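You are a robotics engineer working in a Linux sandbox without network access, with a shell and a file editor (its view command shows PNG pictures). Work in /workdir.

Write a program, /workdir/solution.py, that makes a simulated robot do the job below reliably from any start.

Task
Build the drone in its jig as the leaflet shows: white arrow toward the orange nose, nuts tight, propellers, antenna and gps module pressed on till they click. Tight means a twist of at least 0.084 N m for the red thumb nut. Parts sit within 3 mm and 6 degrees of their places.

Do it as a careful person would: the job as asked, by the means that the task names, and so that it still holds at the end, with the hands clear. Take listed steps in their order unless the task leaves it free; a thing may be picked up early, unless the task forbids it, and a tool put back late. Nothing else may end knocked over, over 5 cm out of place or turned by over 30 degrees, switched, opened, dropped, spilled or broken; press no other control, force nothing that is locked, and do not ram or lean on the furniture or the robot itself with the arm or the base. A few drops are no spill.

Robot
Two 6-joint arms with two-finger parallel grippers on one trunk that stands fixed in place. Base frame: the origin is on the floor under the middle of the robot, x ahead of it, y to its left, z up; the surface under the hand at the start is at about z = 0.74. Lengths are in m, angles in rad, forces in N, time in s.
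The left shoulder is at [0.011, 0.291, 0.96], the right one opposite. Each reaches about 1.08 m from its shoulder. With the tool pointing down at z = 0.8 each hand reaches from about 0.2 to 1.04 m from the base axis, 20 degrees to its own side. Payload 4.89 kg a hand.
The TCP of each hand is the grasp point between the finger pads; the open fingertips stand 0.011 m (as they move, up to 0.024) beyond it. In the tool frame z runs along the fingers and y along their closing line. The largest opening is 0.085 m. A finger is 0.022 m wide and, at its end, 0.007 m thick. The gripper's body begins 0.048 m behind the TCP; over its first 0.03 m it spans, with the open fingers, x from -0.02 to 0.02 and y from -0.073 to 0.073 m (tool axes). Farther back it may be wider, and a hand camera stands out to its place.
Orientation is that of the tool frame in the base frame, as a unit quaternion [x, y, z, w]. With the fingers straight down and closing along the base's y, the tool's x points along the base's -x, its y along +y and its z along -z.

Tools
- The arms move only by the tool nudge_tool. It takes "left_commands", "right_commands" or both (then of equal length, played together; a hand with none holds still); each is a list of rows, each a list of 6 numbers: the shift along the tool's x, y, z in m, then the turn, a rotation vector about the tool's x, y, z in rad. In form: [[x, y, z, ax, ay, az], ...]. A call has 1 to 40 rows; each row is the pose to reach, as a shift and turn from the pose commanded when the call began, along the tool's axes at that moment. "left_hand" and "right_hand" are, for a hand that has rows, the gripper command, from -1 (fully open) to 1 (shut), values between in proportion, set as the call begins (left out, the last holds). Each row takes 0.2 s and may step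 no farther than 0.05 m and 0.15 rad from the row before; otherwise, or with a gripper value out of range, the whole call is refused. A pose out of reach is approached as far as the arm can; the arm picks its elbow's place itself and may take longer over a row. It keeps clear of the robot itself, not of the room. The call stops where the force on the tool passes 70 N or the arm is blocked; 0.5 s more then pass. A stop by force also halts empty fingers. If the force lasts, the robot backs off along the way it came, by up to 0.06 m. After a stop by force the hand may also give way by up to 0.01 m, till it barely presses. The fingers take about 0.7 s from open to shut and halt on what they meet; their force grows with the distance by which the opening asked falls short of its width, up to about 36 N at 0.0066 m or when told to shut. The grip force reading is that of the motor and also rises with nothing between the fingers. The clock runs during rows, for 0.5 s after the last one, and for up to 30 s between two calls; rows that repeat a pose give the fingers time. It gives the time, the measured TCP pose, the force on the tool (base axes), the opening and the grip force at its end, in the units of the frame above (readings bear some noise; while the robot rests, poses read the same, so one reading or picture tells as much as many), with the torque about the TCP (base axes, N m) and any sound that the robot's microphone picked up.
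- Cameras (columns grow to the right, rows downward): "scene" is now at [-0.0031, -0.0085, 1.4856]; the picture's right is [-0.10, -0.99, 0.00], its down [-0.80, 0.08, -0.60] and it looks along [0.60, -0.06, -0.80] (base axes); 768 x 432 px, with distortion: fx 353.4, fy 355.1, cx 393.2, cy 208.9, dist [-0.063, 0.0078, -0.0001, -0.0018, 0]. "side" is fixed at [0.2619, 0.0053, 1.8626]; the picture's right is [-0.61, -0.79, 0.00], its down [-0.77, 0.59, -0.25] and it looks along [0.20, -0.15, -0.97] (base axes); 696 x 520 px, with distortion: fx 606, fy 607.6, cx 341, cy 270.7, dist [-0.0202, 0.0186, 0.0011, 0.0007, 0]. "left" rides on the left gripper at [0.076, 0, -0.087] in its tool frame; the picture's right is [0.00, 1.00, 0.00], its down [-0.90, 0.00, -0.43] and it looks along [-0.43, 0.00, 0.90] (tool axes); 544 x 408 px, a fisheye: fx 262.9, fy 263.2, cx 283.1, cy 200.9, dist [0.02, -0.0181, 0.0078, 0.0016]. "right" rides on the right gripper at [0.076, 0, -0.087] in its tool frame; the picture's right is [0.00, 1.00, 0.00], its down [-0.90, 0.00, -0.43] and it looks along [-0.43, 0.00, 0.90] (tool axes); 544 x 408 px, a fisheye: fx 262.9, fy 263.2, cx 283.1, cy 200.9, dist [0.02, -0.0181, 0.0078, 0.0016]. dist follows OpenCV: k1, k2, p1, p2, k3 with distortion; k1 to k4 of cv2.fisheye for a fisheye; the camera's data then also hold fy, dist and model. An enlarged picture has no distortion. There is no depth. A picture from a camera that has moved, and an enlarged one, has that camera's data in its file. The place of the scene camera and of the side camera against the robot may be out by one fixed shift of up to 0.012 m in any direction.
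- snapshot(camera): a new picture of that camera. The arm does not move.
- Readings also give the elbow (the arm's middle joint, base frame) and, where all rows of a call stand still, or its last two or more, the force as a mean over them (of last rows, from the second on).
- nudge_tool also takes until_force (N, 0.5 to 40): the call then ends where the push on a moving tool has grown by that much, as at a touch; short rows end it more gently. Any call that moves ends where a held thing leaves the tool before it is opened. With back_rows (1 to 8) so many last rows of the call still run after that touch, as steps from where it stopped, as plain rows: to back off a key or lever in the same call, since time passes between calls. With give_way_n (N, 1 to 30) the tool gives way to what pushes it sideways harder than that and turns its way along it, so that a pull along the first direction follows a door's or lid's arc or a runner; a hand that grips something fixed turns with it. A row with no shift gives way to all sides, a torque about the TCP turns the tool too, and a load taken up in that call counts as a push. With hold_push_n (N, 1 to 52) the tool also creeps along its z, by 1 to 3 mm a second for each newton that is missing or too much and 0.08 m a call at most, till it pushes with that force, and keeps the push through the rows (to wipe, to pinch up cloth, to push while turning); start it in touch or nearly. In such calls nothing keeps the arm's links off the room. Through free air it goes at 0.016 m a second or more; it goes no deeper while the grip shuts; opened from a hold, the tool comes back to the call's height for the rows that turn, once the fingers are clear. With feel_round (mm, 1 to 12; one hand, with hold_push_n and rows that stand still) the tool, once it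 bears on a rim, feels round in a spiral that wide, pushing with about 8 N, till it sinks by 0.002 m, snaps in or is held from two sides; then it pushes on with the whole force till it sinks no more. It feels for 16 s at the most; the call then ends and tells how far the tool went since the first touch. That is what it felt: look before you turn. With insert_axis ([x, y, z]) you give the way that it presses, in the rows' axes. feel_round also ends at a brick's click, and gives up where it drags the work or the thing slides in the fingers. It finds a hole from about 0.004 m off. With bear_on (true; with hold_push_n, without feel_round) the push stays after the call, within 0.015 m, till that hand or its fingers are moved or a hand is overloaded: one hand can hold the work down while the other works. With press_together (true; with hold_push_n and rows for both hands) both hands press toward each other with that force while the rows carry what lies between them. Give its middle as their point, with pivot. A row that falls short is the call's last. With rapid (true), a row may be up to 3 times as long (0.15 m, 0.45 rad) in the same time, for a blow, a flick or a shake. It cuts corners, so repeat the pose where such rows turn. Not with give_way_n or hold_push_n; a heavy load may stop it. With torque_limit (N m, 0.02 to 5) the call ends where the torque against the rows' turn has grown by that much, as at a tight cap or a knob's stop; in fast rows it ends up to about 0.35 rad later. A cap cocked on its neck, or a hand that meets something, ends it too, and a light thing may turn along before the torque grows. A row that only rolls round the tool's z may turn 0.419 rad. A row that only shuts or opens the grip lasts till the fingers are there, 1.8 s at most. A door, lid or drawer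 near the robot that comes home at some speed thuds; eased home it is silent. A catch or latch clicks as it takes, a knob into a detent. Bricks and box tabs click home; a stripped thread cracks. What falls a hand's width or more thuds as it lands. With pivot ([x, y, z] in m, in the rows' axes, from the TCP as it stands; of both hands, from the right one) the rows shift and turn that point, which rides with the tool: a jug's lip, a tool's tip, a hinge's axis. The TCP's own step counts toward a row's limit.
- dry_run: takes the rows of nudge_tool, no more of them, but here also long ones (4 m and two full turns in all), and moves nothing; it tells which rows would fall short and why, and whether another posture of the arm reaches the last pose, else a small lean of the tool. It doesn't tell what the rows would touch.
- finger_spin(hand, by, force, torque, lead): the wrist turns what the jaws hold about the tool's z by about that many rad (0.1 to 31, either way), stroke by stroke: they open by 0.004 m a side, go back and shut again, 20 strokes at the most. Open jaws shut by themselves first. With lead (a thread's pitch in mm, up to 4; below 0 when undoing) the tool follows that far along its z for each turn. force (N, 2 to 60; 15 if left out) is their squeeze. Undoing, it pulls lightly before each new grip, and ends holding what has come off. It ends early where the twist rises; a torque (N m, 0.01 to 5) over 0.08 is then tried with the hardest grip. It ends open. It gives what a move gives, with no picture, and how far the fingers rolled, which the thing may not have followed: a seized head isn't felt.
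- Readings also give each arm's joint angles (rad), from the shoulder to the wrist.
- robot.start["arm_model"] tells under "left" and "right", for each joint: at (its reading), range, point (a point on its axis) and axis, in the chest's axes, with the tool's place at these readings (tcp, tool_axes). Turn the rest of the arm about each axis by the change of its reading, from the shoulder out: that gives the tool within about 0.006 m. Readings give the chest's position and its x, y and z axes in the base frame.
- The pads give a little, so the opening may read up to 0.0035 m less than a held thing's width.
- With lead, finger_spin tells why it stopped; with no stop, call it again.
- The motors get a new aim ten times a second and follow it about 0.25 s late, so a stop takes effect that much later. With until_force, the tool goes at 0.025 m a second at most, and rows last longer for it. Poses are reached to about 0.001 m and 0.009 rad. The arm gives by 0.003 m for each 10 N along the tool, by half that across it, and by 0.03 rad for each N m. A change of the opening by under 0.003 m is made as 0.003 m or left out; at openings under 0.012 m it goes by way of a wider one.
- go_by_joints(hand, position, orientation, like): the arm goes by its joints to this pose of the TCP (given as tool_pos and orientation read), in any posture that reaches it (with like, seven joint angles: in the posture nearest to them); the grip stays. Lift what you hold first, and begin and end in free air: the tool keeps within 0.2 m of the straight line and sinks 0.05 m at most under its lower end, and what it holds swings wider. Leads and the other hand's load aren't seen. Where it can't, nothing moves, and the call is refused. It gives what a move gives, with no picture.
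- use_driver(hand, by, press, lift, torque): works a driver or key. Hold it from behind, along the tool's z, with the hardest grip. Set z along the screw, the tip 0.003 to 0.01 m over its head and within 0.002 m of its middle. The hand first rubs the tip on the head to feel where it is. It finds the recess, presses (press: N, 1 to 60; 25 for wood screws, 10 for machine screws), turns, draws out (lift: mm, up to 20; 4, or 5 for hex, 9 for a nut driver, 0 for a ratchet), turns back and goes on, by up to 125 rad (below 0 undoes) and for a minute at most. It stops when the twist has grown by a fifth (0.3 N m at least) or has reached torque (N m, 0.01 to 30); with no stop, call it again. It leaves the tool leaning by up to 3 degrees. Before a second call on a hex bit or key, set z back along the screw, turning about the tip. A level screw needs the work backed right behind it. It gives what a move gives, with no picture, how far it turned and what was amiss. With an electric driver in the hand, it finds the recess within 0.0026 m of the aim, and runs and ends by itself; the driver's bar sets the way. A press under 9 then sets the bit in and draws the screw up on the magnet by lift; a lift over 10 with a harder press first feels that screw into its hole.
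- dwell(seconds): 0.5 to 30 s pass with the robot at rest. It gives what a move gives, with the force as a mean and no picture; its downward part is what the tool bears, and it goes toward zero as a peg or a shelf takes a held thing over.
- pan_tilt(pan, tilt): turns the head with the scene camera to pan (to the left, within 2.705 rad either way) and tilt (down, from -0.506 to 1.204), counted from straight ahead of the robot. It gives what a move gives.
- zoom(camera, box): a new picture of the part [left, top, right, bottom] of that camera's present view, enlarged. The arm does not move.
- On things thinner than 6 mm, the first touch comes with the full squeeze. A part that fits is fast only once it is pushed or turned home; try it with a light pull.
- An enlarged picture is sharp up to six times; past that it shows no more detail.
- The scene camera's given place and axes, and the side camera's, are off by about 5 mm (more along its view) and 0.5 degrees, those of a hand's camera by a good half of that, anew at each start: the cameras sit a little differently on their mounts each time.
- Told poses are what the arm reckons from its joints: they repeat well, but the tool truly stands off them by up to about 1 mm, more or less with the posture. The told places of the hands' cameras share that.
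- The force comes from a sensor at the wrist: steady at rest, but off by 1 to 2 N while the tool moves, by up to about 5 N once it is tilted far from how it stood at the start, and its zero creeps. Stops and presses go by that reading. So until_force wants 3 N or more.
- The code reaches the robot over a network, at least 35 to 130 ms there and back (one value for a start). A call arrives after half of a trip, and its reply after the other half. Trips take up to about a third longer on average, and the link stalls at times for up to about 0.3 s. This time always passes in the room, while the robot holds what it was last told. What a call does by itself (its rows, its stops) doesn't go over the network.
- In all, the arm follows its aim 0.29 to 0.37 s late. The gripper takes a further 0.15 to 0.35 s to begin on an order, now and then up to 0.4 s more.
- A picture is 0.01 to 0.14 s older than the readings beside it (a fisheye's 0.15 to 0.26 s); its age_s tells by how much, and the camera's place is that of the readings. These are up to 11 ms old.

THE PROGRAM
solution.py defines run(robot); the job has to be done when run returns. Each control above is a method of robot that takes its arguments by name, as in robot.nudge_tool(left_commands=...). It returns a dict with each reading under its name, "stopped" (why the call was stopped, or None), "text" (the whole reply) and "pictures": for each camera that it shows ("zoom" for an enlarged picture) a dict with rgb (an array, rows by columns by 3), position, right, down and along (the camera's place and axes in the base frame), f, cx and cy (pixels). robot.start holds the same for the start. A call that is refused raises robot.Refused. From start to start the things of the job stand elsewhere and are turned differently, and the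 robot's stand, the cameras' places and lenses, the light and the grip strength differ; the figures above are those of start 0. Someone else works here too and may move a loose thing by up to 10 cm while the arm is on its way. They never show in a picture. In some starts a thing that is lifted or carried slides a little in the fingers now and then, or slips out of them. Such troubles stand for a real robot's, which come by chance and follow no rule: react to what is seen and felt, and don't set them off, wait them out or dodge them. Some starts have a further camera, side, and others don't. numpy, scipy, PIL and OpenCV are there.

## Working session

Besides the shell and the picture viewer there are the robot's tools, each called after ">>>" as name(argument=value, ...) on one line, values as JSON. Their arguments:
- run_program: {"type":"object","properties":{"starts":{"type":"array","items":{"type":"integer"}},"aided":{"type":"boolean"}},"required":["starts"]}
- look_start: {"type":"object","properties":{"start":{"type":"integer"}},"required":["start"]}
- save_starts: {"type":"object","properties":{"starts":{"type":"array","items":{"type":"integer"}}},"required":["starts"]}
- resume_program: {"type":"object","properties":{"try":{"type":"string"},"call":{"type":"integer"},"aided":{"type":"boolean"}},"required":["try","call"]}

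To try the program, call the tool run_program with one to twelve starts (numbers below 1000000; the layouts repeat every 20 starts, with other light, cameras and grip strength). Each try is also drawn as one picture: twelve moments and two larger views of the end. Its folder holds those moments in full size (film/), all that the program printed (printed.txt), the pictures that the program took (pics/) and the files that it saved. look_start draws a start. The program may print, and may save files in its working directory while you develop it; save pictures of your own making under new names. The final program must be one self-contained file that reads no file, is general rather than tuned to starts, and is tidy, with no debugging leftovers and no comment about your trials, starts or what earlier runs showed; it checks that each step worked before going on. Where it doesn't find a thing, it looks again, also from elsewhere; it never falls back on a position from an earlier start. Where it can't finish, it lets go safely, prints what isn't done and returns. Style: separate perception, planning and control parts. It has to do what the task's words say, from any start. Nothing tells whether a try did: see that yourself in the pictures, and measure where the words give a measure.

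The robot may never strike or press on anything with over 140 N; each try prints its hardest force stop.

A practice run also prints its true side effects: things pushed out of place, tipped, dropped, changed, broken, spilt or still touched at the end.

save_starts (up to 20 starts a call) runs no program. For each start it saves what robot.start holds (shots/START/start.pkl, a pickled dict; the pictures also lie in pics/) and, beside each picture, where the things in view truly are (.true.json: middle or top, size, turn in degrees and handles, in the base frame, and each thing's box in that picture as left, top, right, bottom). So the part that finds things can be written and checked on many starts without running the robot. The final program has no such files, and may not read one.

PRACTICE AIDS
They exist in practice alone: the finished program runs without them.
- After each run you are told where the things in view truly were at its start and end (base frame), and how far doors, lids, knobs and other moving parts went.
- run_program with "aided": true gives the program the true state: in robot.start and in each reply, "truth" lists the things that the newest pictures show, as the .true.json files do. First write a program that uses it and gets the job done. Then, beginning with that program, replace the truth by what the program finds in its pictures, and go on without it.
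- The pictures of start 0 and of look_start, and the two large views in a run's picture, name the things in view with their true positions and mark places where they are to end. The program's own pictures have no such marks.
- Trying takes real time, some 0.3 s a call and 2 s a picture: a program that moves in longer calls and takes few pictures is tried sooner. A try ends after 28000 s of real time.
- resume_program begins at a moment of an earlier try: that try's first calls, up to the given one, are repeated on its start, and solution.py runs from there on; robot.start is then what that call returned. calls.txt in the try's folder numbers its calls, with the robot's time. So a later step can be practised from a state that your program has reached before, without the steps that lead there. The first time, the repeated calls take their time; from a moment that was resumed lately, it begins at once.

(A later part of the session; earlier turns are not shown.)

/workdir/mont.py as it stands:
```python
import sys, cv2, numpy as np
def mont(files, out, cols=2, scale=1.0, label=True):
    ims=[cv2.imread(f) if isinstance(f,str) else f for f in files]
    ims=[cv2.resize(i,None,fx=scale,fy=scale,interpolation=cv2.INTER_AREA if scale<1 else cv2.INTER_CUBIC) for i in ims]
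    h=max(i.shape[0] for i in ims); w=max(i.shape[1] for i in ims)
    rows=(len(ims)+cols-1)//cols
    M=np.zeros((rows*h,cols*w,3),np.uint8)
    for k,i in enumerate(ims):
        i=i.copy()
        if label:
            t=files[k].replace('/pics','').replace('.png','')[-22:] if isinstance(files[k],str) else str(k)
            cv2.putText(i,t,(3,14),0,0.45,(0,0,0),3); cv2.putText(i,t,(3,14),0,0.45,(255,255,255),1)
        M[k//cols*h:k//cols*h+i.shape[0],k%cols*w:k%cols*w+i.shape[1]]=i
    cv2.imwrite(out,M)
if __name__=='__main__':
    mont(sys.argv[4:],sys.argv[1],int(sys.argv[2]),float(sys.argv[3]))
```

```bash
cd /workdir; cat src/d_planning.py src/e_control.py
```

```text
# ======================================================================================
# Planning
# ======================================================================================

DOWN = pose(turn=(np.pi, 0, 0))     # fingers down, camera toward +x
FINGER_GAP = 5.0                    # between each pad and a part before the fingers shut


class ArmModel:
    """The joints of one arm, to tell which tool poses it reaches and how its wrist winds."""

    def __init__(self, start, name):
        model = start["arm_model"][name]
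        chest = shift(*1000 * np.array(start["chest position"]))
        chest[:3, :3] = np.array(start["chest axes"]).T
        self.at, self.range = np.array(model["at"]), np.array(model["range"])
        self.points = apply(chest, 1000 * np.array(model["point"]))
        self.axes = np.array(model["axis"]) @ chest[:3, :3].T
        self.tool = shift(*1000 * np.array(model["tcp"]))
        self.tool[:3, :3] = np.array(model["tool_axes"]).T
        self.tool = chest @ self.tool

    def forward(self, joints):
        """The tool's pose, and how each joint shifts and turns it."""
        chain, axes, points = np.eye(4), [], []
        for point, axis, angle in zip(self.points, self.axes, joints - self.at):
            axes.append(chain[:3, :3] @ axis)
            points.append(apply(chain, point))
            chain = chain @ shift(*point) @ pose(turn=axis * angle) @ shift(*-point)
        tool = chain @ self.tool
        return tool, np.c_[np.cross(axes, tool[:3, 3] - points) / 500, axes].T

    def solve(self, target):
        """The joint angles for a tool pose, or None if it is out of comfortable reach."""
        joints = self.at.copy()
        here = self.tool
        unwound = spin(wrap(heading(here) - heading(target)))
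        target_here = shift(*target[:3, 3]) @ unwound @ shift(*-target[:3, 3]) @ target
        for goal in (target_here, target):
            for _ in range(25):
                tool, slopes = self.forward(joints)
                error = np.r_[(goal[:3, 3] - tool[:3, 3]) / 500,
                              Rotation.from_matrix(goal[:3, :3] @ tool[:3, :3].T).as_rotvec()]
                if np.abs(error).max() < 2e-3:
                    break
                change = np.linalg.solve(slopes.T @ slopes + 1e-3 * np.eye(len(joints)), slopes.T @ error)
                joints += change * min(1, 0.5 / np.abs(change).max())
            else:
                return None
            joints[-1] += self.winding * wrap(heading(target) - heading(goal))
        joints[-1] = wrap(joints[-1])
        margin = np.minimum(joints - self.range[:, 0], self.range[:, 1] - joints)
        return joints if (margin[np.any(self.axes, axis=1)] > 0.12).all() else None

    @property
    def winding(self):
        """The way the last joint turns when the tool, pointing down, turns to the left."""
        return -np.sign(self.axes[-1] @ self.tool[:3, 2])

    def turn_to(self, here, joints, target):
        """The turn about the vertical from here to target that keeps the wrist within its range."""
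        turn = wrap(heading(target) - heading(here))
        goal = self.solve(target)
        if goal is None:
            return turn
        needed = self.winding * (goal[-1] - joints[-1])
        return needed + wrap(turn - needed)


def tool_down(position, side):
    """Fingers straight down at position, with the camera standing toward side."""
    return shift(*position) @ spin(side) @ DOWN


def tool_on(grip, lift=0.0):
    """The tool's pose in a part's axes."""
    return tool_down((grip.x, 0, grip.tips + tip_length(grip.width) + lift), grip.side)


def viewpoint(point, side, offset=(35, 0, 110)):
    """The tool pose, fingers down, in whose axes point lies at offset."""
    return tool_down(point, side) @ shift(*-np.array(offset, float))


def between(start, end, share, turn):
    """A pose on the way from start to end that turns by turn about the vertical."""
    rest = Rotation.from_matrix((spin(turn) @ start)[:3, :3].T @ end[:3, :3]).as_rotvec()
    result = spin(share * turn) @ start @ pose(turn=share * rest)
    result[:3, 3] = start[:3, 3] + share * (end[:3, 3] - start[:3, 3])
    return result


def underside(solids, down, spacing=4.0):
    """Points along the edges of the solids' faces that look down (toward +z or -z)."""
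    points = []
    for solid in solids:
        for a, b in zip(solid.outline, np.roll(solid.outline, -1, axis=0)):
            shares = np.linspace(0, 1, int(np.linalg.norm(b - a) / spacing) + 1, endpoint=False)[:, None]
            points.append(at_height(a + shares * (b - a), solid.top if down > 0 else solid.bottom))
        points.append(at_height(solid.outline.mean(axis=0), solid.top if down > 0 else solid.bottom))
    return np.vstack(points)


@lru_cache(maxsize=None)
def gripper_points(opening):
    camera = Solid(rectangle(22, 95, -22, 22), -110, -72, None)
    return underside(gripper_solids(opening) + [camera], +1)


@lru_cache(maxsize=None)
def part_points(shape):
    return underside(shape.solids, -1)


def crowding(bench, heights, tool, width):
    """A cost for how deep the fingers, opened around a part, reach into the height map."""
    points = apply(tool, gripper_points(round(width + 2 * FINGER_GAP)))
    depth = np.clip(1.0 - bench.clearance(heights, points), 0, 8)
    return depth.max() + 0.2 * depth.sum()


def route(bench, heights, start, end, turn, points):
    """Poses from start to end that keep these points of the tool clear of the height map."""
    count = int(max(apart(start, end) / 15, abs(turn) / 0.15)) + 2
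    poses = [between(start, end, share, turn) for share in np.linspace(0, 1, count)]
    widened = cv2.dilate(heights, np.ones((9, 9)))
    needed = np.array([p[2, 3] + max(0, 7 - bench.clearance(widened, apply(p, points)).min()) for p in poses])
    level = np.minimum(np.maximum.accumulate(needed), np.maximum.accumulate(needed[::-1])[::-1])
    level = np.maximum(level, np.maximum(np.r_[level[1:], level[-1]], np.r_[level[0], level[:-1]]))
    return [shift(z=z - p[2, 3]) @ p for p, z in zip(poses, level)] + [end]


def seat_turns(shape):
    """The turns about its axis with which a part fits its seat."""
    count = 12 if shape.symmetry in (0, 3) else shape.symmetry
    return [spin(2 * np.pi * k / count) for k in range(count)]


@dataclass
class Plan:
    hand: "Hand"
    item: Item
    grip: Grip
    lift: float
    place: Place
    turn: np.ndarray        # of the part about its axis, in its seat
    cost: float

    @property
    def held(self):
        """The part's pose in the tool's axes."""
        return inverse(tool_on(self.grip, self.lift))


def seat_of(place):
    return place.carrier.item.pose @ place.seat


def plan_move(bench, hands, item, places, refused=()):
    """The best hand, grip and place for an item, or None if no hand reaches."""
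    heights, options = bench.heights([item]), []
    for grip in item.shape.grips:
        picks = [(crowding(bench, heights, item.pose @ tool_on(grip, lift), grip.width) + lift / 2, lift)
                 for lift in np.linspace(0, grip.lift, 3)]
        cost, lift = min(picks)
        pick = item.pose @ tool_on(grip, lift)
        cost += grip.cost + 10 * sum(np.abs(inverse(pick) @ other - np.eye(4))[:3, :3].max() < 0.4
                                     and apart(pick, other) < 6 for other in refused)
        options.append((cost + 0.4 * abs(wrap(heading(pick) - np.pi)), grip, lift, pick))
    plans = []
    for cost, grip, lift, pick in sorted(options, key=lambda option: option[0])[:6]:
        for place, turn in itertools.product(places, seat_turns(item.shape)):
            put = seat_of(place) @ turn @ tool_on(grip, lift)
            total = cost + crowding(bench, heights, put, grip.width - 3) + 0.6 * abs(wrap(heading(put) - np.pi))
            plans += [(Plan(hand, item, grip, lift, place, turn, total + hand.effort(pick)), pick, put) for hand in hands]
    for plan, pick, put in sorted(plans, key=lambda entry: entry[0].cost)[:60]:
        if all(plan.hand.arm.solve(shift(z=z) @ tool) is not None for tool in (pick, put) for z in (0, 90)):
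            return plan
    return None


def in_the_way(bench, place, margin=14):
    """The loose items that lie under or close to the part of a place."""
    outline = apply(seat_of(place), part_points(place.shape))[:, :2]
    return [item for item in bench.loose() if apart(item.pose, seat_of(place)) < 200
            and cdist(outline, apply(item.pose, part_points(item.shape))[:, :2]).min() < margin]


def free_spot(bench, item, jig):
    """The nearest pose on the mat, away from the drone, where an item has room all around."""
    middle = item.shape.middle
    radius = np.linalg.norm((item.shape.corners - middle)[:, :2], axis=1).max()
    bare = (bench.heights([item]) == MAT_Z) & (bench.inland > 15)
    room = bench.CELL * cv2.distanceTransform(bare.astype(np.uint8), cv2.DIST_L2, 3) - radius
    from_jig = np.linalg.norm(bench.cells - jig[:2, 3], axis=2) - radius
    cost = (np.linalg.norm(bench.cells - apply(item.pose, middle)[:2], axis=2)
            + 20 * np.maximum(22 - room, 0) + 20 * np.maximum(135 - from_jig, 0))
    x, y = bench.cells.reshape(-1, 2)[cost.argmin()]
    resting = shift(x, y) @ spin(heading(item.pose)) @ pitch(item.shape.leans[len(item.shape.leans) // 2]) @ shift(*-middle)
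    return shift(z=MAT_Z - apply(resting, item.shape.corners)[:, 2].min()) @ resting


# ======================================================================================
# Control
# ======================================================================================

GIVE = 0.3      # mm by which the arm gives along the tool for each newton


class Mishap(Exception):
    """A step didn't work out; it may be tried again."""


class Rig:
    """The robot and its newest readings."""

    def __init__(self, robot):
        self.robot, self.readings = robot, dict(robot.start)
        self.hands = [Hand(self, "left"), Hand(self, "right")]

    def call(self, name, **arguments):
        try:
            reply = getattr(self.robot, name)(**arguments)
        except self.robot.Refused as refusal:
            raise Mishap(f"{name} was refused: {refusal}") from refusal
        self.readings.update(reply)
        return reply


class Hand:
    """One arm with its gripper and camera."""

    def __init__(self, rig, name):
        self.rig, self.name = rig, name
        self.arm = ArmModel(rig.robot.start, name)
        self.mount = np.eye(4)      # where the camera truly sits against its told place
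        self.bias = np.zeros(3)     # where the tool truly stands against its told place
        self.lens = View(rig.robot.start["pictures"][name], self.mount, self.pose, self.opening)
        self.item, self.held = None, None       # what the fingers hold, and its pose in the tool's axes

    def reading(self, key):
        return self.rig.readings[f"{self.name}_{key}"]

    @property
    def pose(self):
        matrix = shift(*1000 * np.array(self.reading("tool_pos")) + self.bias)
        matrix[:3, :3] = Rotation.from_quat(self.reading("orientation")).as_matrix()
        return matrix

    @property
    def opening(self):
        return 1000 * self.reading("grip_width")

    @property
    def force(self):
        return np.array(self.reading("ft_force"), float)

    def effort(self, tool):
        """A cost that grows with the reach to a pose."""
        return (apart(tool, self.arm.points[0]) / 500) ** 2

    def sight(self):
        """The camera's whole view from where the hand stands, without a picture."""
        view = copy(self.lens)
        view.told, view.mount = self.pose @ inverse(view.tool) @ view.told, self.mount
        view.tool, view.gripper = self.pose, gripper_solids(self.opening)
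        return view

    def look(self, things, margin):
        """An enlarged picture of what can be seen of these items, with a margin (mm) around them."""
        view = self.sight()
        pixels = np.vstack([view.project(apply(things[0].pose, things[0].shape.middle)),
                            *(edge_pixels(view, thing.shape, thing.pose) for thing in things)])
        low, high = pixels.min(axis=0), pixels.max(axis=0)
        scale = view.focal[0] / np.linalg.norm(things[0].key - view.eye)
        half = np.clip((high - low).max() / 2 + margin * scale, 45, 125)
        middle = np.clip((low + high) / 2, half, view.size - half)
        return self.zoom([*middle - half, *middle + half])

    def zoom(self, box):
        reply = self.rig.call("zoom", camera=self.name, box=[float(edge) for edge in box])
        return View(reply["pictures"]["zoom"], self.mount, self.pose, self.opening, self.bias)

    def play(self, poses, opening=None, **options):
        """One call that takes the tool through these poses."""
        rows = np.array([untwist(inverse(self.pose) @ p) for p in poses]) * [1e-3, 1e-3, 1e-3, 1, 1, 1]
        if opening is not None:
            options[f"{self.name}_hand"] = float(np.clip(1 - 2 * opening / MAX_OPENING, -1, 1))
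        return self.rig.call("nudge_tool", **{f"{self.name}_commands": rows.tolist()}, **options)

    def follow(self, corners, opening=None):
        """Go through free air along a line of poses, and come to rest at the last."""
        poses = paced([self.pose, *corners], 45 if self.item else 70, 0.3)
        poses += poses[-1:] * 2
        while poses:
            turns = [np.linalg.norm(untwist(inverse(self.pose) @ p)[3:]) for p in poses[:40]]
            count = next((k for k, turn in enumerate(turns) if turn > 2.9), len(turns))
            reply = self.play(poses[:count], opening, rapid=True)
            if reply["stopped"]:
                raise Mishap(f"the {self.name} hand was stopped: {reply['stopped']}")
            poses = poses[count:]
        if np.linalg.norm((self.pose - corners[-1])[:3, 3]) > 6:
            raise Mishap(f"the {self.name} hand fell short")

    def travel(self, bench, target, opening=None):
        """Go to a pose over whatever stands between."""
        here, points = self.pose, gripper_points(round(max(self.opening, opening or 0)))
        if self.item:
            points = np.vstack([points, apply(self.held, part_points(self.item.shape))])
        turn = self.arm.turn_to(here, np.array(self.reading("joint angles")), target)
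        self.follow(route(bench, bench.heights([self.item]), here, target, turn, points), opening)

    def advance(self, way, limit, pace=3.0):
        """Move straight by the vector way, pace mm a row, unless the push grows by limit first."""
        count = int(np.linalg.norm(way) / pace) + 1
        poses = [shift(*way * share) @ self.pose for share in np.arange(1, count + 1) / count]
        return self.play(poses, until_force=limit)

    @property
    def roll_room(self):
        """How far the wrist may still roll about the tool's z, forward and back."""
        return sorted(-self.arm.winding * (np.array([-2.96, 2.96]) - self.reading("joint angles")[-1]), reverse=True)

    def roll(self, angle, lead=0.0, pace=0.41, **options):
        """Turn about the tool's z, going along it by lead for each full turn."""
        angles = np.linspace(0, angle, int(abs(angle) / pace) + 2)[1:]
        rows = [[0, 0, 1e-3 * lead * a / (2 * np.pi), 0, 0, a] for a in angles.tolist()]
        return self.rig.call("nudge_tool", **{f"{self.name}_commands": rows}, **options)

    def set_fingers(self, opening):
        return self.play([self.pose], opening)


def paced(corners, longest, widest):
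    """Rows along a line of poses, no longer and no wider than given, that stop at its sharp corners."""
    moves = np.array([untwist(inverse(a) @ b) for a, b in zip(corners, corners[1:])])
    steps = np.diff([corner[:3, 3] for corner in corners], axis=0)
    times = np.maximum(np.linalg.norm(steps, axis=1) / longest, np.linalg.norm(moves[:, 3:], axis=1) / widest)
    upright = [np.hypot(*step[:2]) < 0.2 * abs(step[2]) for step in steps]
    rows = []
    for _, leg in itertools.groupby(np.flatnonzero(times > 1e-3), key=lambda k: upright[k]):
        leg = list(leg)
        ends = np.cumsum(times[leg])
        for moment in np.linspace(0, ends[-1], int(np.ceil(ends[-1])) + 1)[1:]:
            n = min(np.searchsorted(ends, moment), len(leg) - 1)
            k, share = leg[n], 1 - (ends[n] - moment) / times[leg[n]]
            rows.append(corners[k] @ twist(share * moves[k]))
        rows.append(rows[-1])
    return rows[:-1] or corners[-1:]
```

```bash
cd /workdir; cat src/f_job.py src/z_debug.py; cat dev/fv.py
```

```text
# ======================================================================================
# The job
# ======================================================================================

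SURE = 0.42     # share of a part's edges that a picture must confirm
SURVEY_BOXES = ([100, 15, 315, 250], [251, 15, 466, 250])
TIGHT = 0.11    # N m
PITCH = 1.0


class Job:
    def __init__(self, robot):
        self.rig = Rig(robot)
        self.hands = self.rig.hands
        self.bench = None
        self.base = Place(FRAME, None, np.eye(4), 0)
        self.steps = leaflet(self.base)

    @property
    def jig(self):
        return self.base.item.pose

    # Getting to know the bench.

    def outlook(self, hand):
        """The pose high over the hand's half of the mat; it also waits there for the other."""
        middle = self.bench.mat.mean(axis=0)
        return tool_down((middle[0] - 5, middle[1] + np.sign(hand.arm.points[0, 1]) * 250, MAT_Z + 340), np.pi)

    def survey_views(self):
        views = []
        for hand in self.hands:
            self.make_room(hand)
            hand.travel(self.bench, self.outlook(hand), MAX_OPENING)
            views.append([hand.zoom(box) for box in SURVEY_BOXES])
        return views

    def make_room(self, hand):
        """Take the other hand aside."""
        other = next(other for other in self.hands if other is not hand)
        aside = shift(-80, np.sign(other.arm.points[0, 1]) * 130, -40) @ self.outlook(other)
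        if apart(other.pose, aside) > 20:
            other.travel(self.bench, aside)

    def calibrate(self, hand):
        self.make_room(hand)
        views, middle = [], apply(self.jig, (0, 0, 25))
        for side, tilt, offset in ((-1.6, 0, (40, 40, 90)), (0, 0.4, (20, 0, 100)),
                                   (0, -0.35, (0, 0, 100)), (1.6, 0, (40, -40, 90))):
            hand.travel(self.bench, tool_down(middle, np.pi + side) @ pitch(-tilt) @ shift(*-np.array(offset)))
            views.append(hand.look([self.base.item], 18))
        fit = calibrate(views, self.jig)
        if fit.support < 0.5:
            raise Mishap("the base plate isn't seen clearly")
        hand.mount = views[0].mount
        if not self.base.item.mounted:
            self.base.item.pose = shift(*fit.pose[:2, 3], MAT_Z) @ spin(heading(fit.pose))
            self.base.item.mounted = True
        hand.bias = hand.bias + (self.jig - fit.pose)[:3, 3]

    def begin(self):
        mat = find_mat([hand.lens for hand in self.hands])
        self.bench = Bench(mat)
        self.bench.clutter[:] = False
        views = sum(self.survey_views(), [])
        self.bench = Bench(find_mat(views))
        self.base.item = find_items(views, FRAME, [], self.bench.near_mat)[0][1]
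        self.bench.items.append(self.base.item)
        self.bench.note_clutter(views)
        for hand, own in zip(self.hands[::-1], (views[2:], views[:2])):
            self.calibrate(hand)
            for view in own:
                view.mount = hand.mount
        self.take_stock(views)

    def take_stock(self, views):
        """Find all parts that are still needed."""
        bench = self.bench
        bench.items = [item for item in bench.items if item.mounted]
        for shape in PARTS:
            needed = shape.count - sum(item.shape is shape for item in bench.items)
            if needed:
                bench.items += [item for _, item in find_items(views, shape, bench.items, bench.near_mat)[:needed]]
        bench.note_clutter(views)

    # Handling one part.

    def plan(self, items, places, hands=None):
        """The best way to bring one of the items to one of the places."""
        plans = []
        for item in items:
            crowds = [len(set(in_the_way(self.bench, place)) - {item}) for place in places]
            free = [place for place, crowd in zip(places, crowds) if crowd == min(crowds)]
            plan = plan_move(self.bench, hands or self.hands, item, [p for p in free if p.shape is item.shape])
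            if plan:
                plan.cost += 20 * min(crowds) + apart(item.pose, self.jig) / 50
                plans.append(plan)
        if not plans:
            raise Mishap("no part for this step is within reach")
        return min(plans, key=lambda plan: plan.cost)

    def inspect(self, hand, item, side):
        """Look at a loose item from above and note how it lies and what is around it."""
        middle = apply(item.pose, item.shape.middle)
        hand.travel(self.bench, viewpoint(middle, side))
        view = hand.look([item], 45)
        fit = locate([view], item.shape, item.pose, 10, self.bench.covers(item, item.pose))
        if fit.support < SURE:
            raise Mishap(f"the {item.shape.name} isn't where it was")
        item.pose = fit.pose
        self.bench.note_clutter([view])
        return view

    def pick(self, plan):
        hand, item, shape = plan.hand, plan.item, plan.item.shape
        self.make_room(hand)
        first = self.inspect(hand, item, heading(item.pose @ tool_on(plan.grip)))
        plan = self.plan([item], [plan.place], [hand])
        over = shape.corners[:, 2].max() - plan.grip.tips + 14
        hand.travel(self.bench, item.pose @ tool_on(plan.grip, over), plan.grip.width + 2 * FINGER_GAP)
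        view = hand.look([item], 10)
        fit = locate([first, view], shape, item.pose, 8, self.bench.covers(item, item.pose))
        if fit.support < SURE:
            raise Mishap(f"the {shape.name} has moved")
        item.pose = fit.pose
        grasp = item.pose @ tool_on(plan.grip, plan.lift)
        hand.follow([grasp @ shift(z=-over + 10)])
        hand.advance((grasp - hand.pose)[:3, 3], 6, pace=5)
        if (inverse(grasp) @ hand.pose)[2, 3] < -2.5:
            raise Mishap(f"the fingers met something on their way to the {shape.name}")
        hand.set_fingers(0)
        if abs(hand.opening - plan.grip.width + 1) > 3.5:
            raise Mishap(f"the fingers missed the {shape.name}")
        hand.item, hand.held = item, plan.held
        hand.held[[0, 2], 3] = (inverse(hand.pose) @ item.pose)[[0, 2], 3]
        hand.follow([shift(z=22) @ hand.pose])
        return plan

    def line_up(self, plan, height, views):
        """Hold the part at a height straight over its seat, as a picture of both shows it."""
        hand, item, carrier = plan.hand, plan.item, plan.place.carrier.item
        for _ in range(3):
            seat = seat_of(plan.place) @ plan.turn
            item.pose = hand.pose @ hand.held
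            view = hand.look([item, carrier], 6)
            fit = fit_edges([view], item.shape, item.pose, (1, 0.6, 0.04, 0.02 * bool(item.shape.symmetry) + 1e-4), 2.0)
            if fit.support < SURE:
                raise Mishap(f"the {item.shape.name} isn't seen in the fingers")
            item.pose, hand.held = fit.pose, inverse(hand.pose) @ fit.pose
            others = [other for other in self.bench.items if other.mounted and other is not carrier]
            shape = joined(carrier, others) if carrier.shape is FRAME else carrier.shape
            fit = fit_edges([*views, view], shape, carrier.pose, (0.4, 0.2, 0.002, 0.004), 0.8,
                            self.bench.covers(carrier, carrier.pose))
            if fit.support > SURE and fit.seen > 60:
                seat = fit.pose @ plan.place.seat @ plan.turn
            goal = seat @ shift(z=height)
            error = untwist(inverse(goal) @ item.pose)
            if np.abs(error[:2]).max() > 0.5 or np.abs(error[3:]).max() > 0.008:
                hand.follow([goal @ inverse(hand.held)])
            if np.abs(error[:3]).max() < 1.5 and np.abs(error[3:]).max() < 0.02:
                return seat
        raise Mishap(f"the {item.shape.name} can't be lined up")

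    def gap(self, hand, seat):
        """How far the held part stands over its seat."""
        return (inverse(seat) @ hand.pose @ hand.held)[2, 3]

    def screw_on(self, hand, seat):
        hand.roll(hand.roll_room[0] - 0.15, hold_push_n=3)
        for _ in range(5):
            hand.set_fingers(21)
            hand.roll(hand.roll_room[1] + 0.15)
            hand.set_fingers(11)
            reply = hand.roll(hand.roll_room[0] - 0.15, PITCH, torque_limit=0.05)
            _L(hand.reading("wrist_torque"), hand.reading("grasp_force"), self.gap(hand, seat))
        for _ in range(3):
            hand.set_fingers(21)
            hand.roll(hand.roll_room[1] + 0.15)
            hand.set_fingers(0)
            while hand.roll_room[0] > 0.8:
                reply = hand.roll(0.6 if abs(hand.reading("wrist_torque")[2]) < 0.025 else 0.12, PITCH, pace=0.2, torque_limit=0.04)
                _L(hand.reading("wrist_torque"), hand.reading("grasp_force"), self.gap(hand, seat))
                _D['k'] += abs(hand.reading("wrist_torque")[2]) > 0.025
                if _D['k'] > 22: raise SystemExit
        raise SystemExit

    def set_in(self, plan):
        hand, item, place = plan.hand, plan.item, plan.place
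        height = place.depth + 4
        views = []
        if place.carrier is not self.base:
            carrier = place.carrier.item
            hand.travel(self.bench, seat_of(place) @ plan.turn @ shift(z=height + 15) @ inverse(hand.held) @ shift(x=-45))
            item.pose = hand.pose @ hand.held
            views = [hand.look([carrier], 8)]
            fit = fit_edges(views, carrier.shape, carrier.pose, (1, 0.4, 0.02, 0.03), 2.0, self.bench.covers(carrier, carrier.pose))
            if fit.support < SURE:
                raise Mishap(f"the {carrier.shape.name} isn't seen in its place")
            carrier.pose = fit.pose
        hand.travel(self.bench, seat_of(place) @ plan.turn @ shift(z=height) @ inverse(hand.held))
        seat = self.line_up(plan, height, views)
        down = -seat[:3, 2]
        hand.advance(down * 7, 4, pace=1.2)
        if place.fastening == "screw":
            self.screw_on(hand, seat)
        elif place.fastening == "click":
            hand.advance(down * (self.gap(hand, seat) + 10), 28, pace=1.5)
        else:
            if self.gap(hand, seat) > place.depth - 1.5:
                raise Mishap(f"the {item.shape.name} doesn't go on")
            hand.advance(down * (self.gap(hand, seat) - 2), 8)
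            hand.advance(down * (self.gap(hand, seat) + 2), 5, pace=1.2)
            if self.gap(hand, seat) > 1.5:
                raise Mishap(f"the {item.shape.name} is stuck")
        hand.set_fingers(plan.grip.width + 7)
        hand.item, item.pose, item.mounted, place.item = None, seat, True, item
        hand.follow([hand.pose @ shift(z=-place.depth - 15)])
        view = hand.look([item], 10)
        fit = fit_edges([view], item.shape, seat, (0.5, 1, 0.02, 0.01), 2.0, self.bench.covers(item, seat))
        item.pose = fit.pose

    def do(self, places):
        while any(place.item is None for place in places):
            empty = [place for place in places if place.item is None]
            items = [item for item in self.bench.loose() if any(item.shape is place.shape for place in empty)]
            plan = self.plan(items, empty)
            self.set_in(self.pick(plan))

    def run(self):
        self.begin()
        for places in self.steps:
            self.do(places)


def run(robot):
    cv2.setNumThreads(1)
    Job(robot).run()


# ---- development only ----
import pickle as _pk, time as _time, os as _os, sys as _sys, traceback as _tb
_D = dict(n=0, k=0, log=None, t0=_time.time(), rig=None)
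_OPT = dict(resume=None, stop=None)
#OPT#
def _L(*a):
    if _D['log'] is None: _D['log'] = open('log.txt', 'w')
    print(f"[{_D['n']}]", *a, file=_D['log'], flush=True)
def _show(T): return f"({T[0,3]:.1f},{T[1,3]:.1f},{T[2,3]:.1f} y{np.degrees(heading(T)):.1f} l{np.degrees(lean(T)):.1f})"
def _d(A, B):
    e = untwist(inverse(A) @ B); return "d(" + " ".join(f"{v:.2f}" for v in e[:3]) + " | " + " ".join(f"{v:.1f}" for v in np.degrees(e[3:])) + ")"
def _who(skip=2):
    f = _sys._getframe(skip); names = []
    while f and len(names) < 2:
        n = f.f_code.co_name
        if not n.startswith(('_', '<')) and n not in ('play', 'call'): names.append(n)
        f = f.f_back
    return '<'.join(names)
_call = Rig.call
def _rcall(self, name, **a):
    r = _call(self, name, **a); _D['n'] += 1
    if name != 'zoom':
        h = next((h for h in self.hands if h.name + '_commands' in a or a.get('hand') == h.name), self.hands[0])
        rows = a.get(h.name + '_commands', [])
        o = {k: (round(v, 3) if isinstance(v, float) else v) for k, v in a.items() if not k.endswith('_commands') and k not in ('rapid', 'hand')}
        _L(f"t{r['clock']:.0f} {h.name[0]} {_who()} r{len(rows)} {o or ''} -> {_show(h.pose)} F{h.force.round(1).tolist()} w{h.opening:.1f}", ('STOP ' + r['stopped'].replace('stopped in ', '').replace('the force on the tool changed by as much as was asked', 'touch').split('; the commanded')[0][:150]) if r['stopped'] else '')
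        with open('texts.txt', 'a') as f: f.write(f"[{_D['n']}] {r['text']}\n")
        extra = [l for l in r['text'].split('\n') if l.strip() and not l.startswith(('clock', 'left', 'right', 'chest', 'head', 'stopped in'))]
        if extra: _L('   TEXT', ' / '.join(extra)[:400])
    return r
Rig.call = _rcall
_vinit = View.__init__
def _view(self, picture, mount, tool, opening, bias=(0, 0, 0)):
    _vinit(self, picture, mount, tool, opening, bias); self.n = _D['n']
    if picture.get('model') != 'fisheye':
        with open('views.pkl', 'ab') as f: _pk.dump((self.n, {k: v for k, v in picture.items() if k != 'rgb'}, cv2.imencode('.jpg', self.rgb, [1, 97])[1], mount, tool, opening, np.array(bias)), f)
View.__init__ = _view
_fit = fit_edges
def _fit_edges(views, shape, guess, spread, reach=1.2, others=(), mount_spread=None):
    f = _fit(views, shape, guess, spread, reach, others, mount_spread)
    _L(f"   fit {_who()} {shape.name} v{[v.n for v in views]} {_show(f.pose)} s{f.support:.2f}/{f.seen} {_d(guess, f.pose)}")
    with open('fits.pkl', 'ab') as o:
        _pk.dump(dict(n=_D['n'], who=_who(), views=[v.n for v in views], shape=shape.name, guess=guess, spread=spread, reach=reach, pose=f.pose, support=f.support,
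                      others=[(p, next(s.name for s in [FRAME] + PARTS if s.solids is so)) for p, so in others]), o)
    return f
fit_edges = _fit_edges
_minit = Mishap.__init__
def _mishap(self, *a): _minit(self, *a); _L('MISHAP', *a)
Mishap.__init__ = _mishap
class _P(_pk.Pickler):
    def persistent_id(self, o):
        if isinstance(o, Shape): return ('shape', o.name)
        if isinstance(o, Rig): return ('rig',)
        if isinstance(o, Hand): return ('hand', o.name)
        if isinstance(o, type) and o.__name__ in ('Item', 'Place', 'Bench', 'Grip', 'Plan', 'Solid'): return ('class', o.__name__)
def _save(job):
    _os.makedirs('state', exist_ok=True)
    with open(f"state/{_D['n']}.pkl", 'wb') as f:
        d = {k: v for k, v in job.__dict__.items() if k not in ('rig', 'hands')}
        import io, zlib
        b = io.BytesIO(); _P(b).dump((d, [(h.mount, h.bias) for h in job.hands])); f.write(zlib.compress(b.getvalue(), 1))
def _load(job, path):
    import io, zlib
    class U(_pk.Unpickler):
        def persistent_load(self, i):
            return {'shape': lambda: next(s for s in [FRAME] + PARTS if s.name == i[1]), 'rig': lambda: job.rig,
                    'hand': lambda: next(h for h in job.hands if h.name == i[1]), 'class': lambda: globals()[i[1]]}[i[0]]()
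    d, hs = U(io.BytesIO(zlib.decompress(open(path, 'rb').read()))).load()
    job.__dict__.update(d)
    fresh = sum(leaflet(Place(FRAME, None, np.eye(4), 0)), [])
    for p, q in zip(sum(job.steps, []), fresh): p.seat, p.depth = q.seat, q.depth
    for h, (m, b) in zip(job.hands, hs): h.mount, h.bias = m, b
_pick = Job.pick
def _jpick(self, plan, *a):
    _save(self)
    _L(f"=== {plan.item.shape.name} {plan.hand.name} at {_show(plan.item.pose)} cost {plan.cost:.1f} cpu {_time.process_time():.0f} real {_time.time() - _D['t0']:.0f}")
    if _OPT['stop'] == plan.item.shape.name: raise SystemExit
    p = _pick(self, plan, *a); _L(f"   plan {p.grip} lift {p.lift} cost {p.cost:.1f}"); return p
Job.pick = _jpick
_begin = Job.begin
def _jbegin(self):
    if _OPT['resume']:
        _D['n'] = int(_os.path.basename(_OPT['resume'])[:-4]); _load(self, _OPT['resume'])
    else:
        _begin(self)
        _L('items', [(i.shape.name[:5], *i.key[:2].round().astype(int).tolist()) for i in self.bench.items], [h.bias.round(2) for h in self.hands])
Job.begin = _jbegin
_run = run
def run(robot):
    if _OPT['resume']:
        st = _pk.load(open(_os.path.dirname(_os.path.dirname(_OPT['resume'])) + '/start.pkl', 'rb'))
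        now = dict(robot.start); robot.start.update(st)
        _rinit = Rig.__init__
        def init(self, robot):
            _rinit(self, robot); self.readings.update(now)
        Rig.__init__ = init
    _pk.dump(dict(robot.start) if not _OPT['resume'] else st, open('start.pkl', 'wb'))
    try: _run(robot)
    except SystemExit: pass
    except Exception:
        _L(_tb.format_exc()); print(_tb.format_exc()[-120:])
    _L(f"END cpu {_time.process_time():.0f} real {_time.time() - _D['t0']:.0f}")
# python3 fv.py run n [n ...]   draws the fits made at these call numbers (n:k = only the k-th fit), or the plain view
from lib import *
import glob,os
SH={s.name:s for s in [FRAME]+PARTS}
def loadall(p):
    out=[]
    with open(p,'rb') as f:
        while True:
            try: out.append(pickle.load(f))
            except EOFError: return out
def rundir(r): return sorted(glob.glob(f'/workdir/runs/{r}*'))[0] if '_' not in r else '/workdir/runs/'+r.replace('_','_start') if 'start' not in r else '/workdir/runs/'+r
class Run:
    def __init__(s,r):
        s.d=rundir(r); s.raw={e[0]:e for e in loadall(s.d+'/views.pkl')}; s.fits=loadall(s.d+'/fits.pkl')
        for f in s.fits: f['others']=[(p,SH[n].solids) for p,n in f['others']]
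    def view(s,n):
        _,p,j,m,t,o,b=s.raw[n]; return View({**p,'rgb':cv2.imdecode(j,1)},m,t,o,b)
if __name__=='__main__':
    ims=[]; k=float(os.environ.get('K',1)); cols=int(os.environ.get('C',3))
    for a in sys.argv[1:]:
        if '_' in a or (len(a)==3 and a[0]=='0') or a[0]=='r': R=Run(a.lstrip('r')); continue
        plain=a.endswith('p'); a=a.rstrip('p')
        n=int(a.split(':')[0]); fs=[f for f in R.fits if f['n']==n]
        if ':' in a: fs=[fs[int(a.split(':')[1])]]
        best={}
        for f in fs:
            if f['shape'] not in best or f['support']>best[f['shape']]['support']: best[f['shape']]=f
        v=R.view(n); im=cv2.resize(v.rgb[...,::-1],None,fx=k,fy=k,interpolation=cv2.INTER_CUBIC).copy()
        if not plain:
            for f in best.values(): draw(v,SH[f['shape']],f['pose'],f['others'],im,k)
        cv2.putText(im,f"{os.path.basename(R.d)} {n} "+' '.join(f"{f['support']:.2f}" for f in best.values()),(25,14),0,0.45,(255,255,0),1)
        ims.append(im)
    mont(ims,'/tmp/a.png',min(cols,len(ims)),label=False)
```

```bash
cd /workdir/dev; cat lib.py; ls ../runs; grep -n 'fit' ../runs/011_start0/log.txt | cut -c1-170 | head -30; K=1 C=3 python3 fv.py 011 204p 206p 211p; ls ../runs/011_start0
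```

```text
# development only: loads the sources as one namespace
import glob,pickle,json,sys,time
sys.path.insert(0,'/workdir')
for _f in sorted(glob.glob('/workdir/src/[a-y]_*.py')): exec(compile(open(_f).read(),_f,'exec'),globals())
from mont import mont
cv2.setNumThreads(1)
def tp(pr): 
    T=np.eye(4); T[:3,:3]=pr[1]; T[:3,3]=pr[0]*1000; return T
def draw(view,shape,place,others=(),im=None,k=1,solids=False):
    if im is None: im=cv2.resize(view.rgb[...,::-1],None,fx=k,fy=k,interpolation=cv2.INTER_CUBIC).copy()
    if solids:
        for s in shape.solids:
            h=cv2.convexHull(((view.project(apply(place,s.corners))+.5)*k-.5).astype(np.float32)); cv2.polylines(im,[(h*8).astype(np.int32)],True,(0,255,0),1,cv2.LINE_AA,3)
        return im
    sh=visible_edges(view,shape,place,others); P,_=shape.edges(apply(inverse(place),view.eye))
    for p in view.project(apply(place,P[sh])): cv2.circle(im,tuple((((p+.5)*k-.5)*16).astype(int)),int(14*k**.5),(0,255,0),-1,cv2.LINE_AA,4)
    return im
def draw_gripper(view,im,k=1):
    m=view.blind(1).astype(np.uint8); c,_=cv2.findContours(cv2.resize(m,None,fx=k,fy=k,interpolation=cv2.INTER_NEAREST),cv2.RETR_LIST,cv2.CHAIN_APPROX_SIMPLE); cv2.drawContours(im,c,-1,(0,255,255),1); return im
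def show(T): return f"({T[0,3]:.2f},{T[1,3]:.2f},{T[2,3]:.2f} yaw {np.degrees(heading(T)):.2f} lean {np.degrees(lean(T)):.2f})"
002_start0
003_start0
004_start0
005_start0
006_start0
006_start1
006_start2
006_start3
007_start0
008_start0
009_start0
010_start0
011_start0
3:[204]    fit best<locate thumb nut v[204] (578.3,-218.0,749.4 y0.0 l0.3) s0.81/63 d(-0.19 0.12 -0.58 | -0.0 -0.3 -0.0)
5:[206]    fit best<locate thumb nut v[204, 206] (578.5,-218.2,748.6 y0.0 l0.5) s0.71/136 d(-0.41 0.02 0.16 | 0.2 -0.5 0.0)
6:[206]    fit best<locate thumb nut v[204, 206] (580.2,-218.5,748.0 y0.0 l9.5) s0.64/136 d(1.94 -0.49 -1.39 | -1.7 -9.1 -0.1)
7:[206]    fit best<locate thumb nut v[204, 206] (580.3,-218.5,748.0 y0.0 l9.5) s0.66/136 d(1.34 -0.20 -0.45 | -1.7 -9.1 -0.1)
8:[206]    fit best<locate thumb nut v[204, 206] (580.5,-217.8,748.2 y-3.0 l10.9) s0.68/136 d(0.04 0.57 -0.55 | -0.7 3.4 -0.1)
9:[206]    fit best<locate thumb nut v[204, 206] (580.4,-218.0,748.3 y-0.5 l10.7) s0.67/136 d(0.23 0.39 -0.41 | -1.4 2.1 -0.1)
10:[206]    fit best<locate thumb nut v[204, 206] (580.3,-218.2,748.2 y1.9 l10.2) s0.68/136 d(0.08 0.32 -0.44 | -1.6 3.0 -0.0)
11:[206]    fit best<locate thumb nut v[204, 206] (580.3,-218.2,748.2 y1.7 l10.2) s0.69/138 d(0.16 0.58 -0.43 | 0.1 2.5 0.0)
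18:[212]    fit line_up<set_in thumb nut v[212] (564.4,-150.0,808.4 y-0.2 l4.0) s0.71/56 d(2.16 0.62 -0.67 | 0.9 -4.0 0.0)
19:[212]    fit line_up<set_in base plate v[212] (594.7,-119.7,750.0 y179.5 l0.1) s0.73/425 d(0.09 0.31 0.02 | 0.1 -0.0 -0.3)
21:[214]    fit line_up<set_in thumb nut v[214] (563.5,-151.7,808.4 y-0.2 l0.8) s0.69/55 d(0.71 -0.14 -0.95 | 0.5 -0.7 -0.0)
22:[214]    fit line_up<set_in base plate v[214] (595.1,-120.0,750.0 y179.5 l0.1) s0.69/396 d(-0.33 0.55 0.04 | 0.1 -0.0 -0.3)
calls.txt
film
film.png
fits.pkl
log.txt
pics
printed.txt
solution.py
start.pkl
state
texts.txt
views.pklTraceback (most recent call last):
  File "/workdir/dev/fv.py", line 28, in <module>
    v=R.view(n); im=cv2.resize(v.rgb[...,::-1],None,fx=k,fy=k,interpolation=cv2.INTER_CUBIC).copy()
  File "/workdir/dev/fv.py", line 17, in view
    _,p,j,m,t,o,b=s.raw[n]; return View({**p,'rgb':cv2.imdecode(j,1)},m,t,o,b)
                  ~~~~~^^^
KeyError: 211
```

View /workdir/start0/pics/000_scene.png

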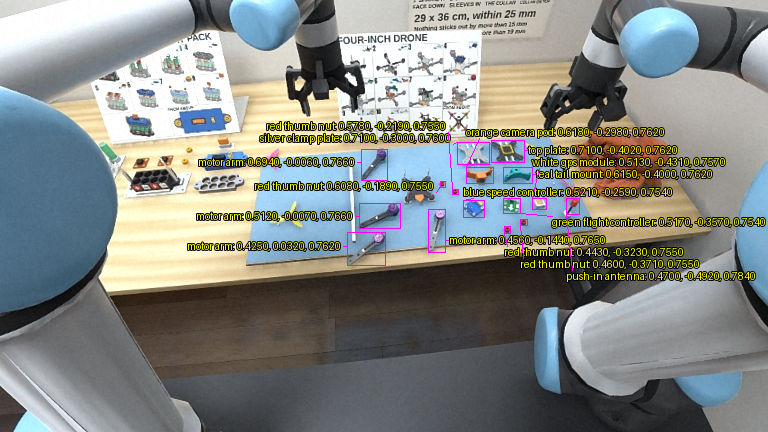

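```bash
cd /workdir/dev; python3 - <<'E'
import json,glob
for f in sorted(glob.glob('/workdir/shots/0/pics/*scene.true.json')):
    d=json.load(open(f))
    for t in (d if isinstance(d,list) else d.get('things',d)): print(t)
E
K=1 C=2 python3 fv.py 011 204p 206p 212p 214p
```

```text
{'name': 'motor arm', 'centre': [0.425, 0.032, 0.762], 'size': [0.112, 0.026, 0.042], 'yaw': -60.0, 'tilt': 21, 'foot_top_z': [0.725, 0.799], 'box': [347, 232, 385, 265]}
{'name': 'motor arm', 'centre': [0.456, -0.144, 0.765], 'size': [0.112, 0.026, 0.042], 'yaw': -24.0, 'tilt': 10, 'foot_top_z': [0.734, 0.796], 'box': [428, 209, 445, 252]}
{'name': 'motor arm', 'centre': [0.512, -0.007, 0.766], 'size': [0.112, 0.026, 0.042], 'yaw': -71.0, 'tilt': 8, 'foot_top_z': [0.737, 0.795], 'box': [359, 203, 400, 228]}
{'name': 'motor arm', 'centre': [0.694, -0.006, 0.766], 'size': [0.112, 0.026, 0.042], 'yaw': -40.0, 'tilt': 8, 'foot_top_z': [0.737, 0.795], 'box': [361, 149, 387, 180]}
{'name': 'silver clamp plate', 'centre': [0.71, -0.3, 0.76], 'size': [0.08, 0.08, 0.002], 'yaw': -90.0, 'tilt': 0, 'foot_top_z': [0.759, 0.761], 'box': [457, 142, 489, 164]}
{'name': 'blue speed controller', 'centre': [0.521, -0.259, 0.754], 'size': [0.042, 0.05, 0.009], 'yaw': -147.0, 'tilt': 0, 'foot_top_z': [0.75, 0.759], 'box': [463, 200, 484, 217]}
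{'name': 'green flight controller', 'centre': [0.517, -0.357, 0.754], 'size': [0.038, 0.038, 0.009], 'yaw': -113.0, 'tilt': 0, 'foot_top_z': [0.75, 0.759], 'box': [503, 198, 520, 213]}
{'name': 'orange camera pod', 'centre': [0.618, -0.298, 0.762], 'size': [0.074, 0.041, 0.024], 'yaw': -90.0, 'tilt': 0, 'foot_top_z': [0.75, 0.774], 'box': [466, 167, 493, 183]}
{'name': 'teal tail mount', 'centre': [0.615, -0.4, 0.762], 'size': [0.074, 0.033, 0.024], 'yaw': -90.0, 'tilt': 0, 'foot_top_z': [0.75, 0.774], 'box': [503, 167, 532, 183]}
{'name': 'top plate', 'centre': [0.71, -0.402, 0.762], 'size': [0.08, 0.08, 0.007], 'yaw': -90.0, 'tilt': 0, 'foot_top_z': [0.759, 0.766], 'box': [491, 140, 524, 162]}
{'name': 'red thumb nut', 'centre': [0.608, -0.189, 0.755], 'size': [0.013, 0.013, 0.011], 'yaw': -61.0, 'tilt': 0, 'foot_top_z': [0.75, 0.761], 'box': [440, 181, 445, 187]}
{'name': 'red thumb nut', 'centre': [0.443, -0.323, 0.755], 'size': [0.013, 0.013, 0.011], 'yaw': -113.0, 'tilt': 0, 'foot_top_z': [0.75, 0.761], 'box': [504, 226, 510, 233]}
{'name': 'red thumb nut', 'centre': [0.46, -0.371, 0.755], 'size': [0.013, 0.013, 0.011], 'yaw': -90.0, 'tilt': 0, 'foot_top_z': [0.75, 0.761], 'box': [520, 219, 527, 225]}
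{'name': 'red thumb nut', 'centre': [0.578, -0.219, 0.755], 'size': [0.013, 0.013, 0.011], 'yaw': 23.0, 'tilt': 0, 'foot_top_z': [0.75, 0.761], 'box': [452, 189, 458, 194]}
{'name': 'white gps module', 'centre': [0.513, -0.431, 0.757], 'size': [0.025, 0.025, 0.014], 'yaw': -88.0, 'tilt': 0, 'foot_top_z': [0.75, 0.764], 'box': [532, 198, 546, 209]}
{'name': 'push-in antenna', 'centre': [0.47, -0.492, 0.784], 'size': [0.016, 0.016, 0.068], 'yaw': -90.0, 'tilt': 0, 'foot_top_z': [0.75, 0.818], 'box': [566, 198, 579, 214]}
```

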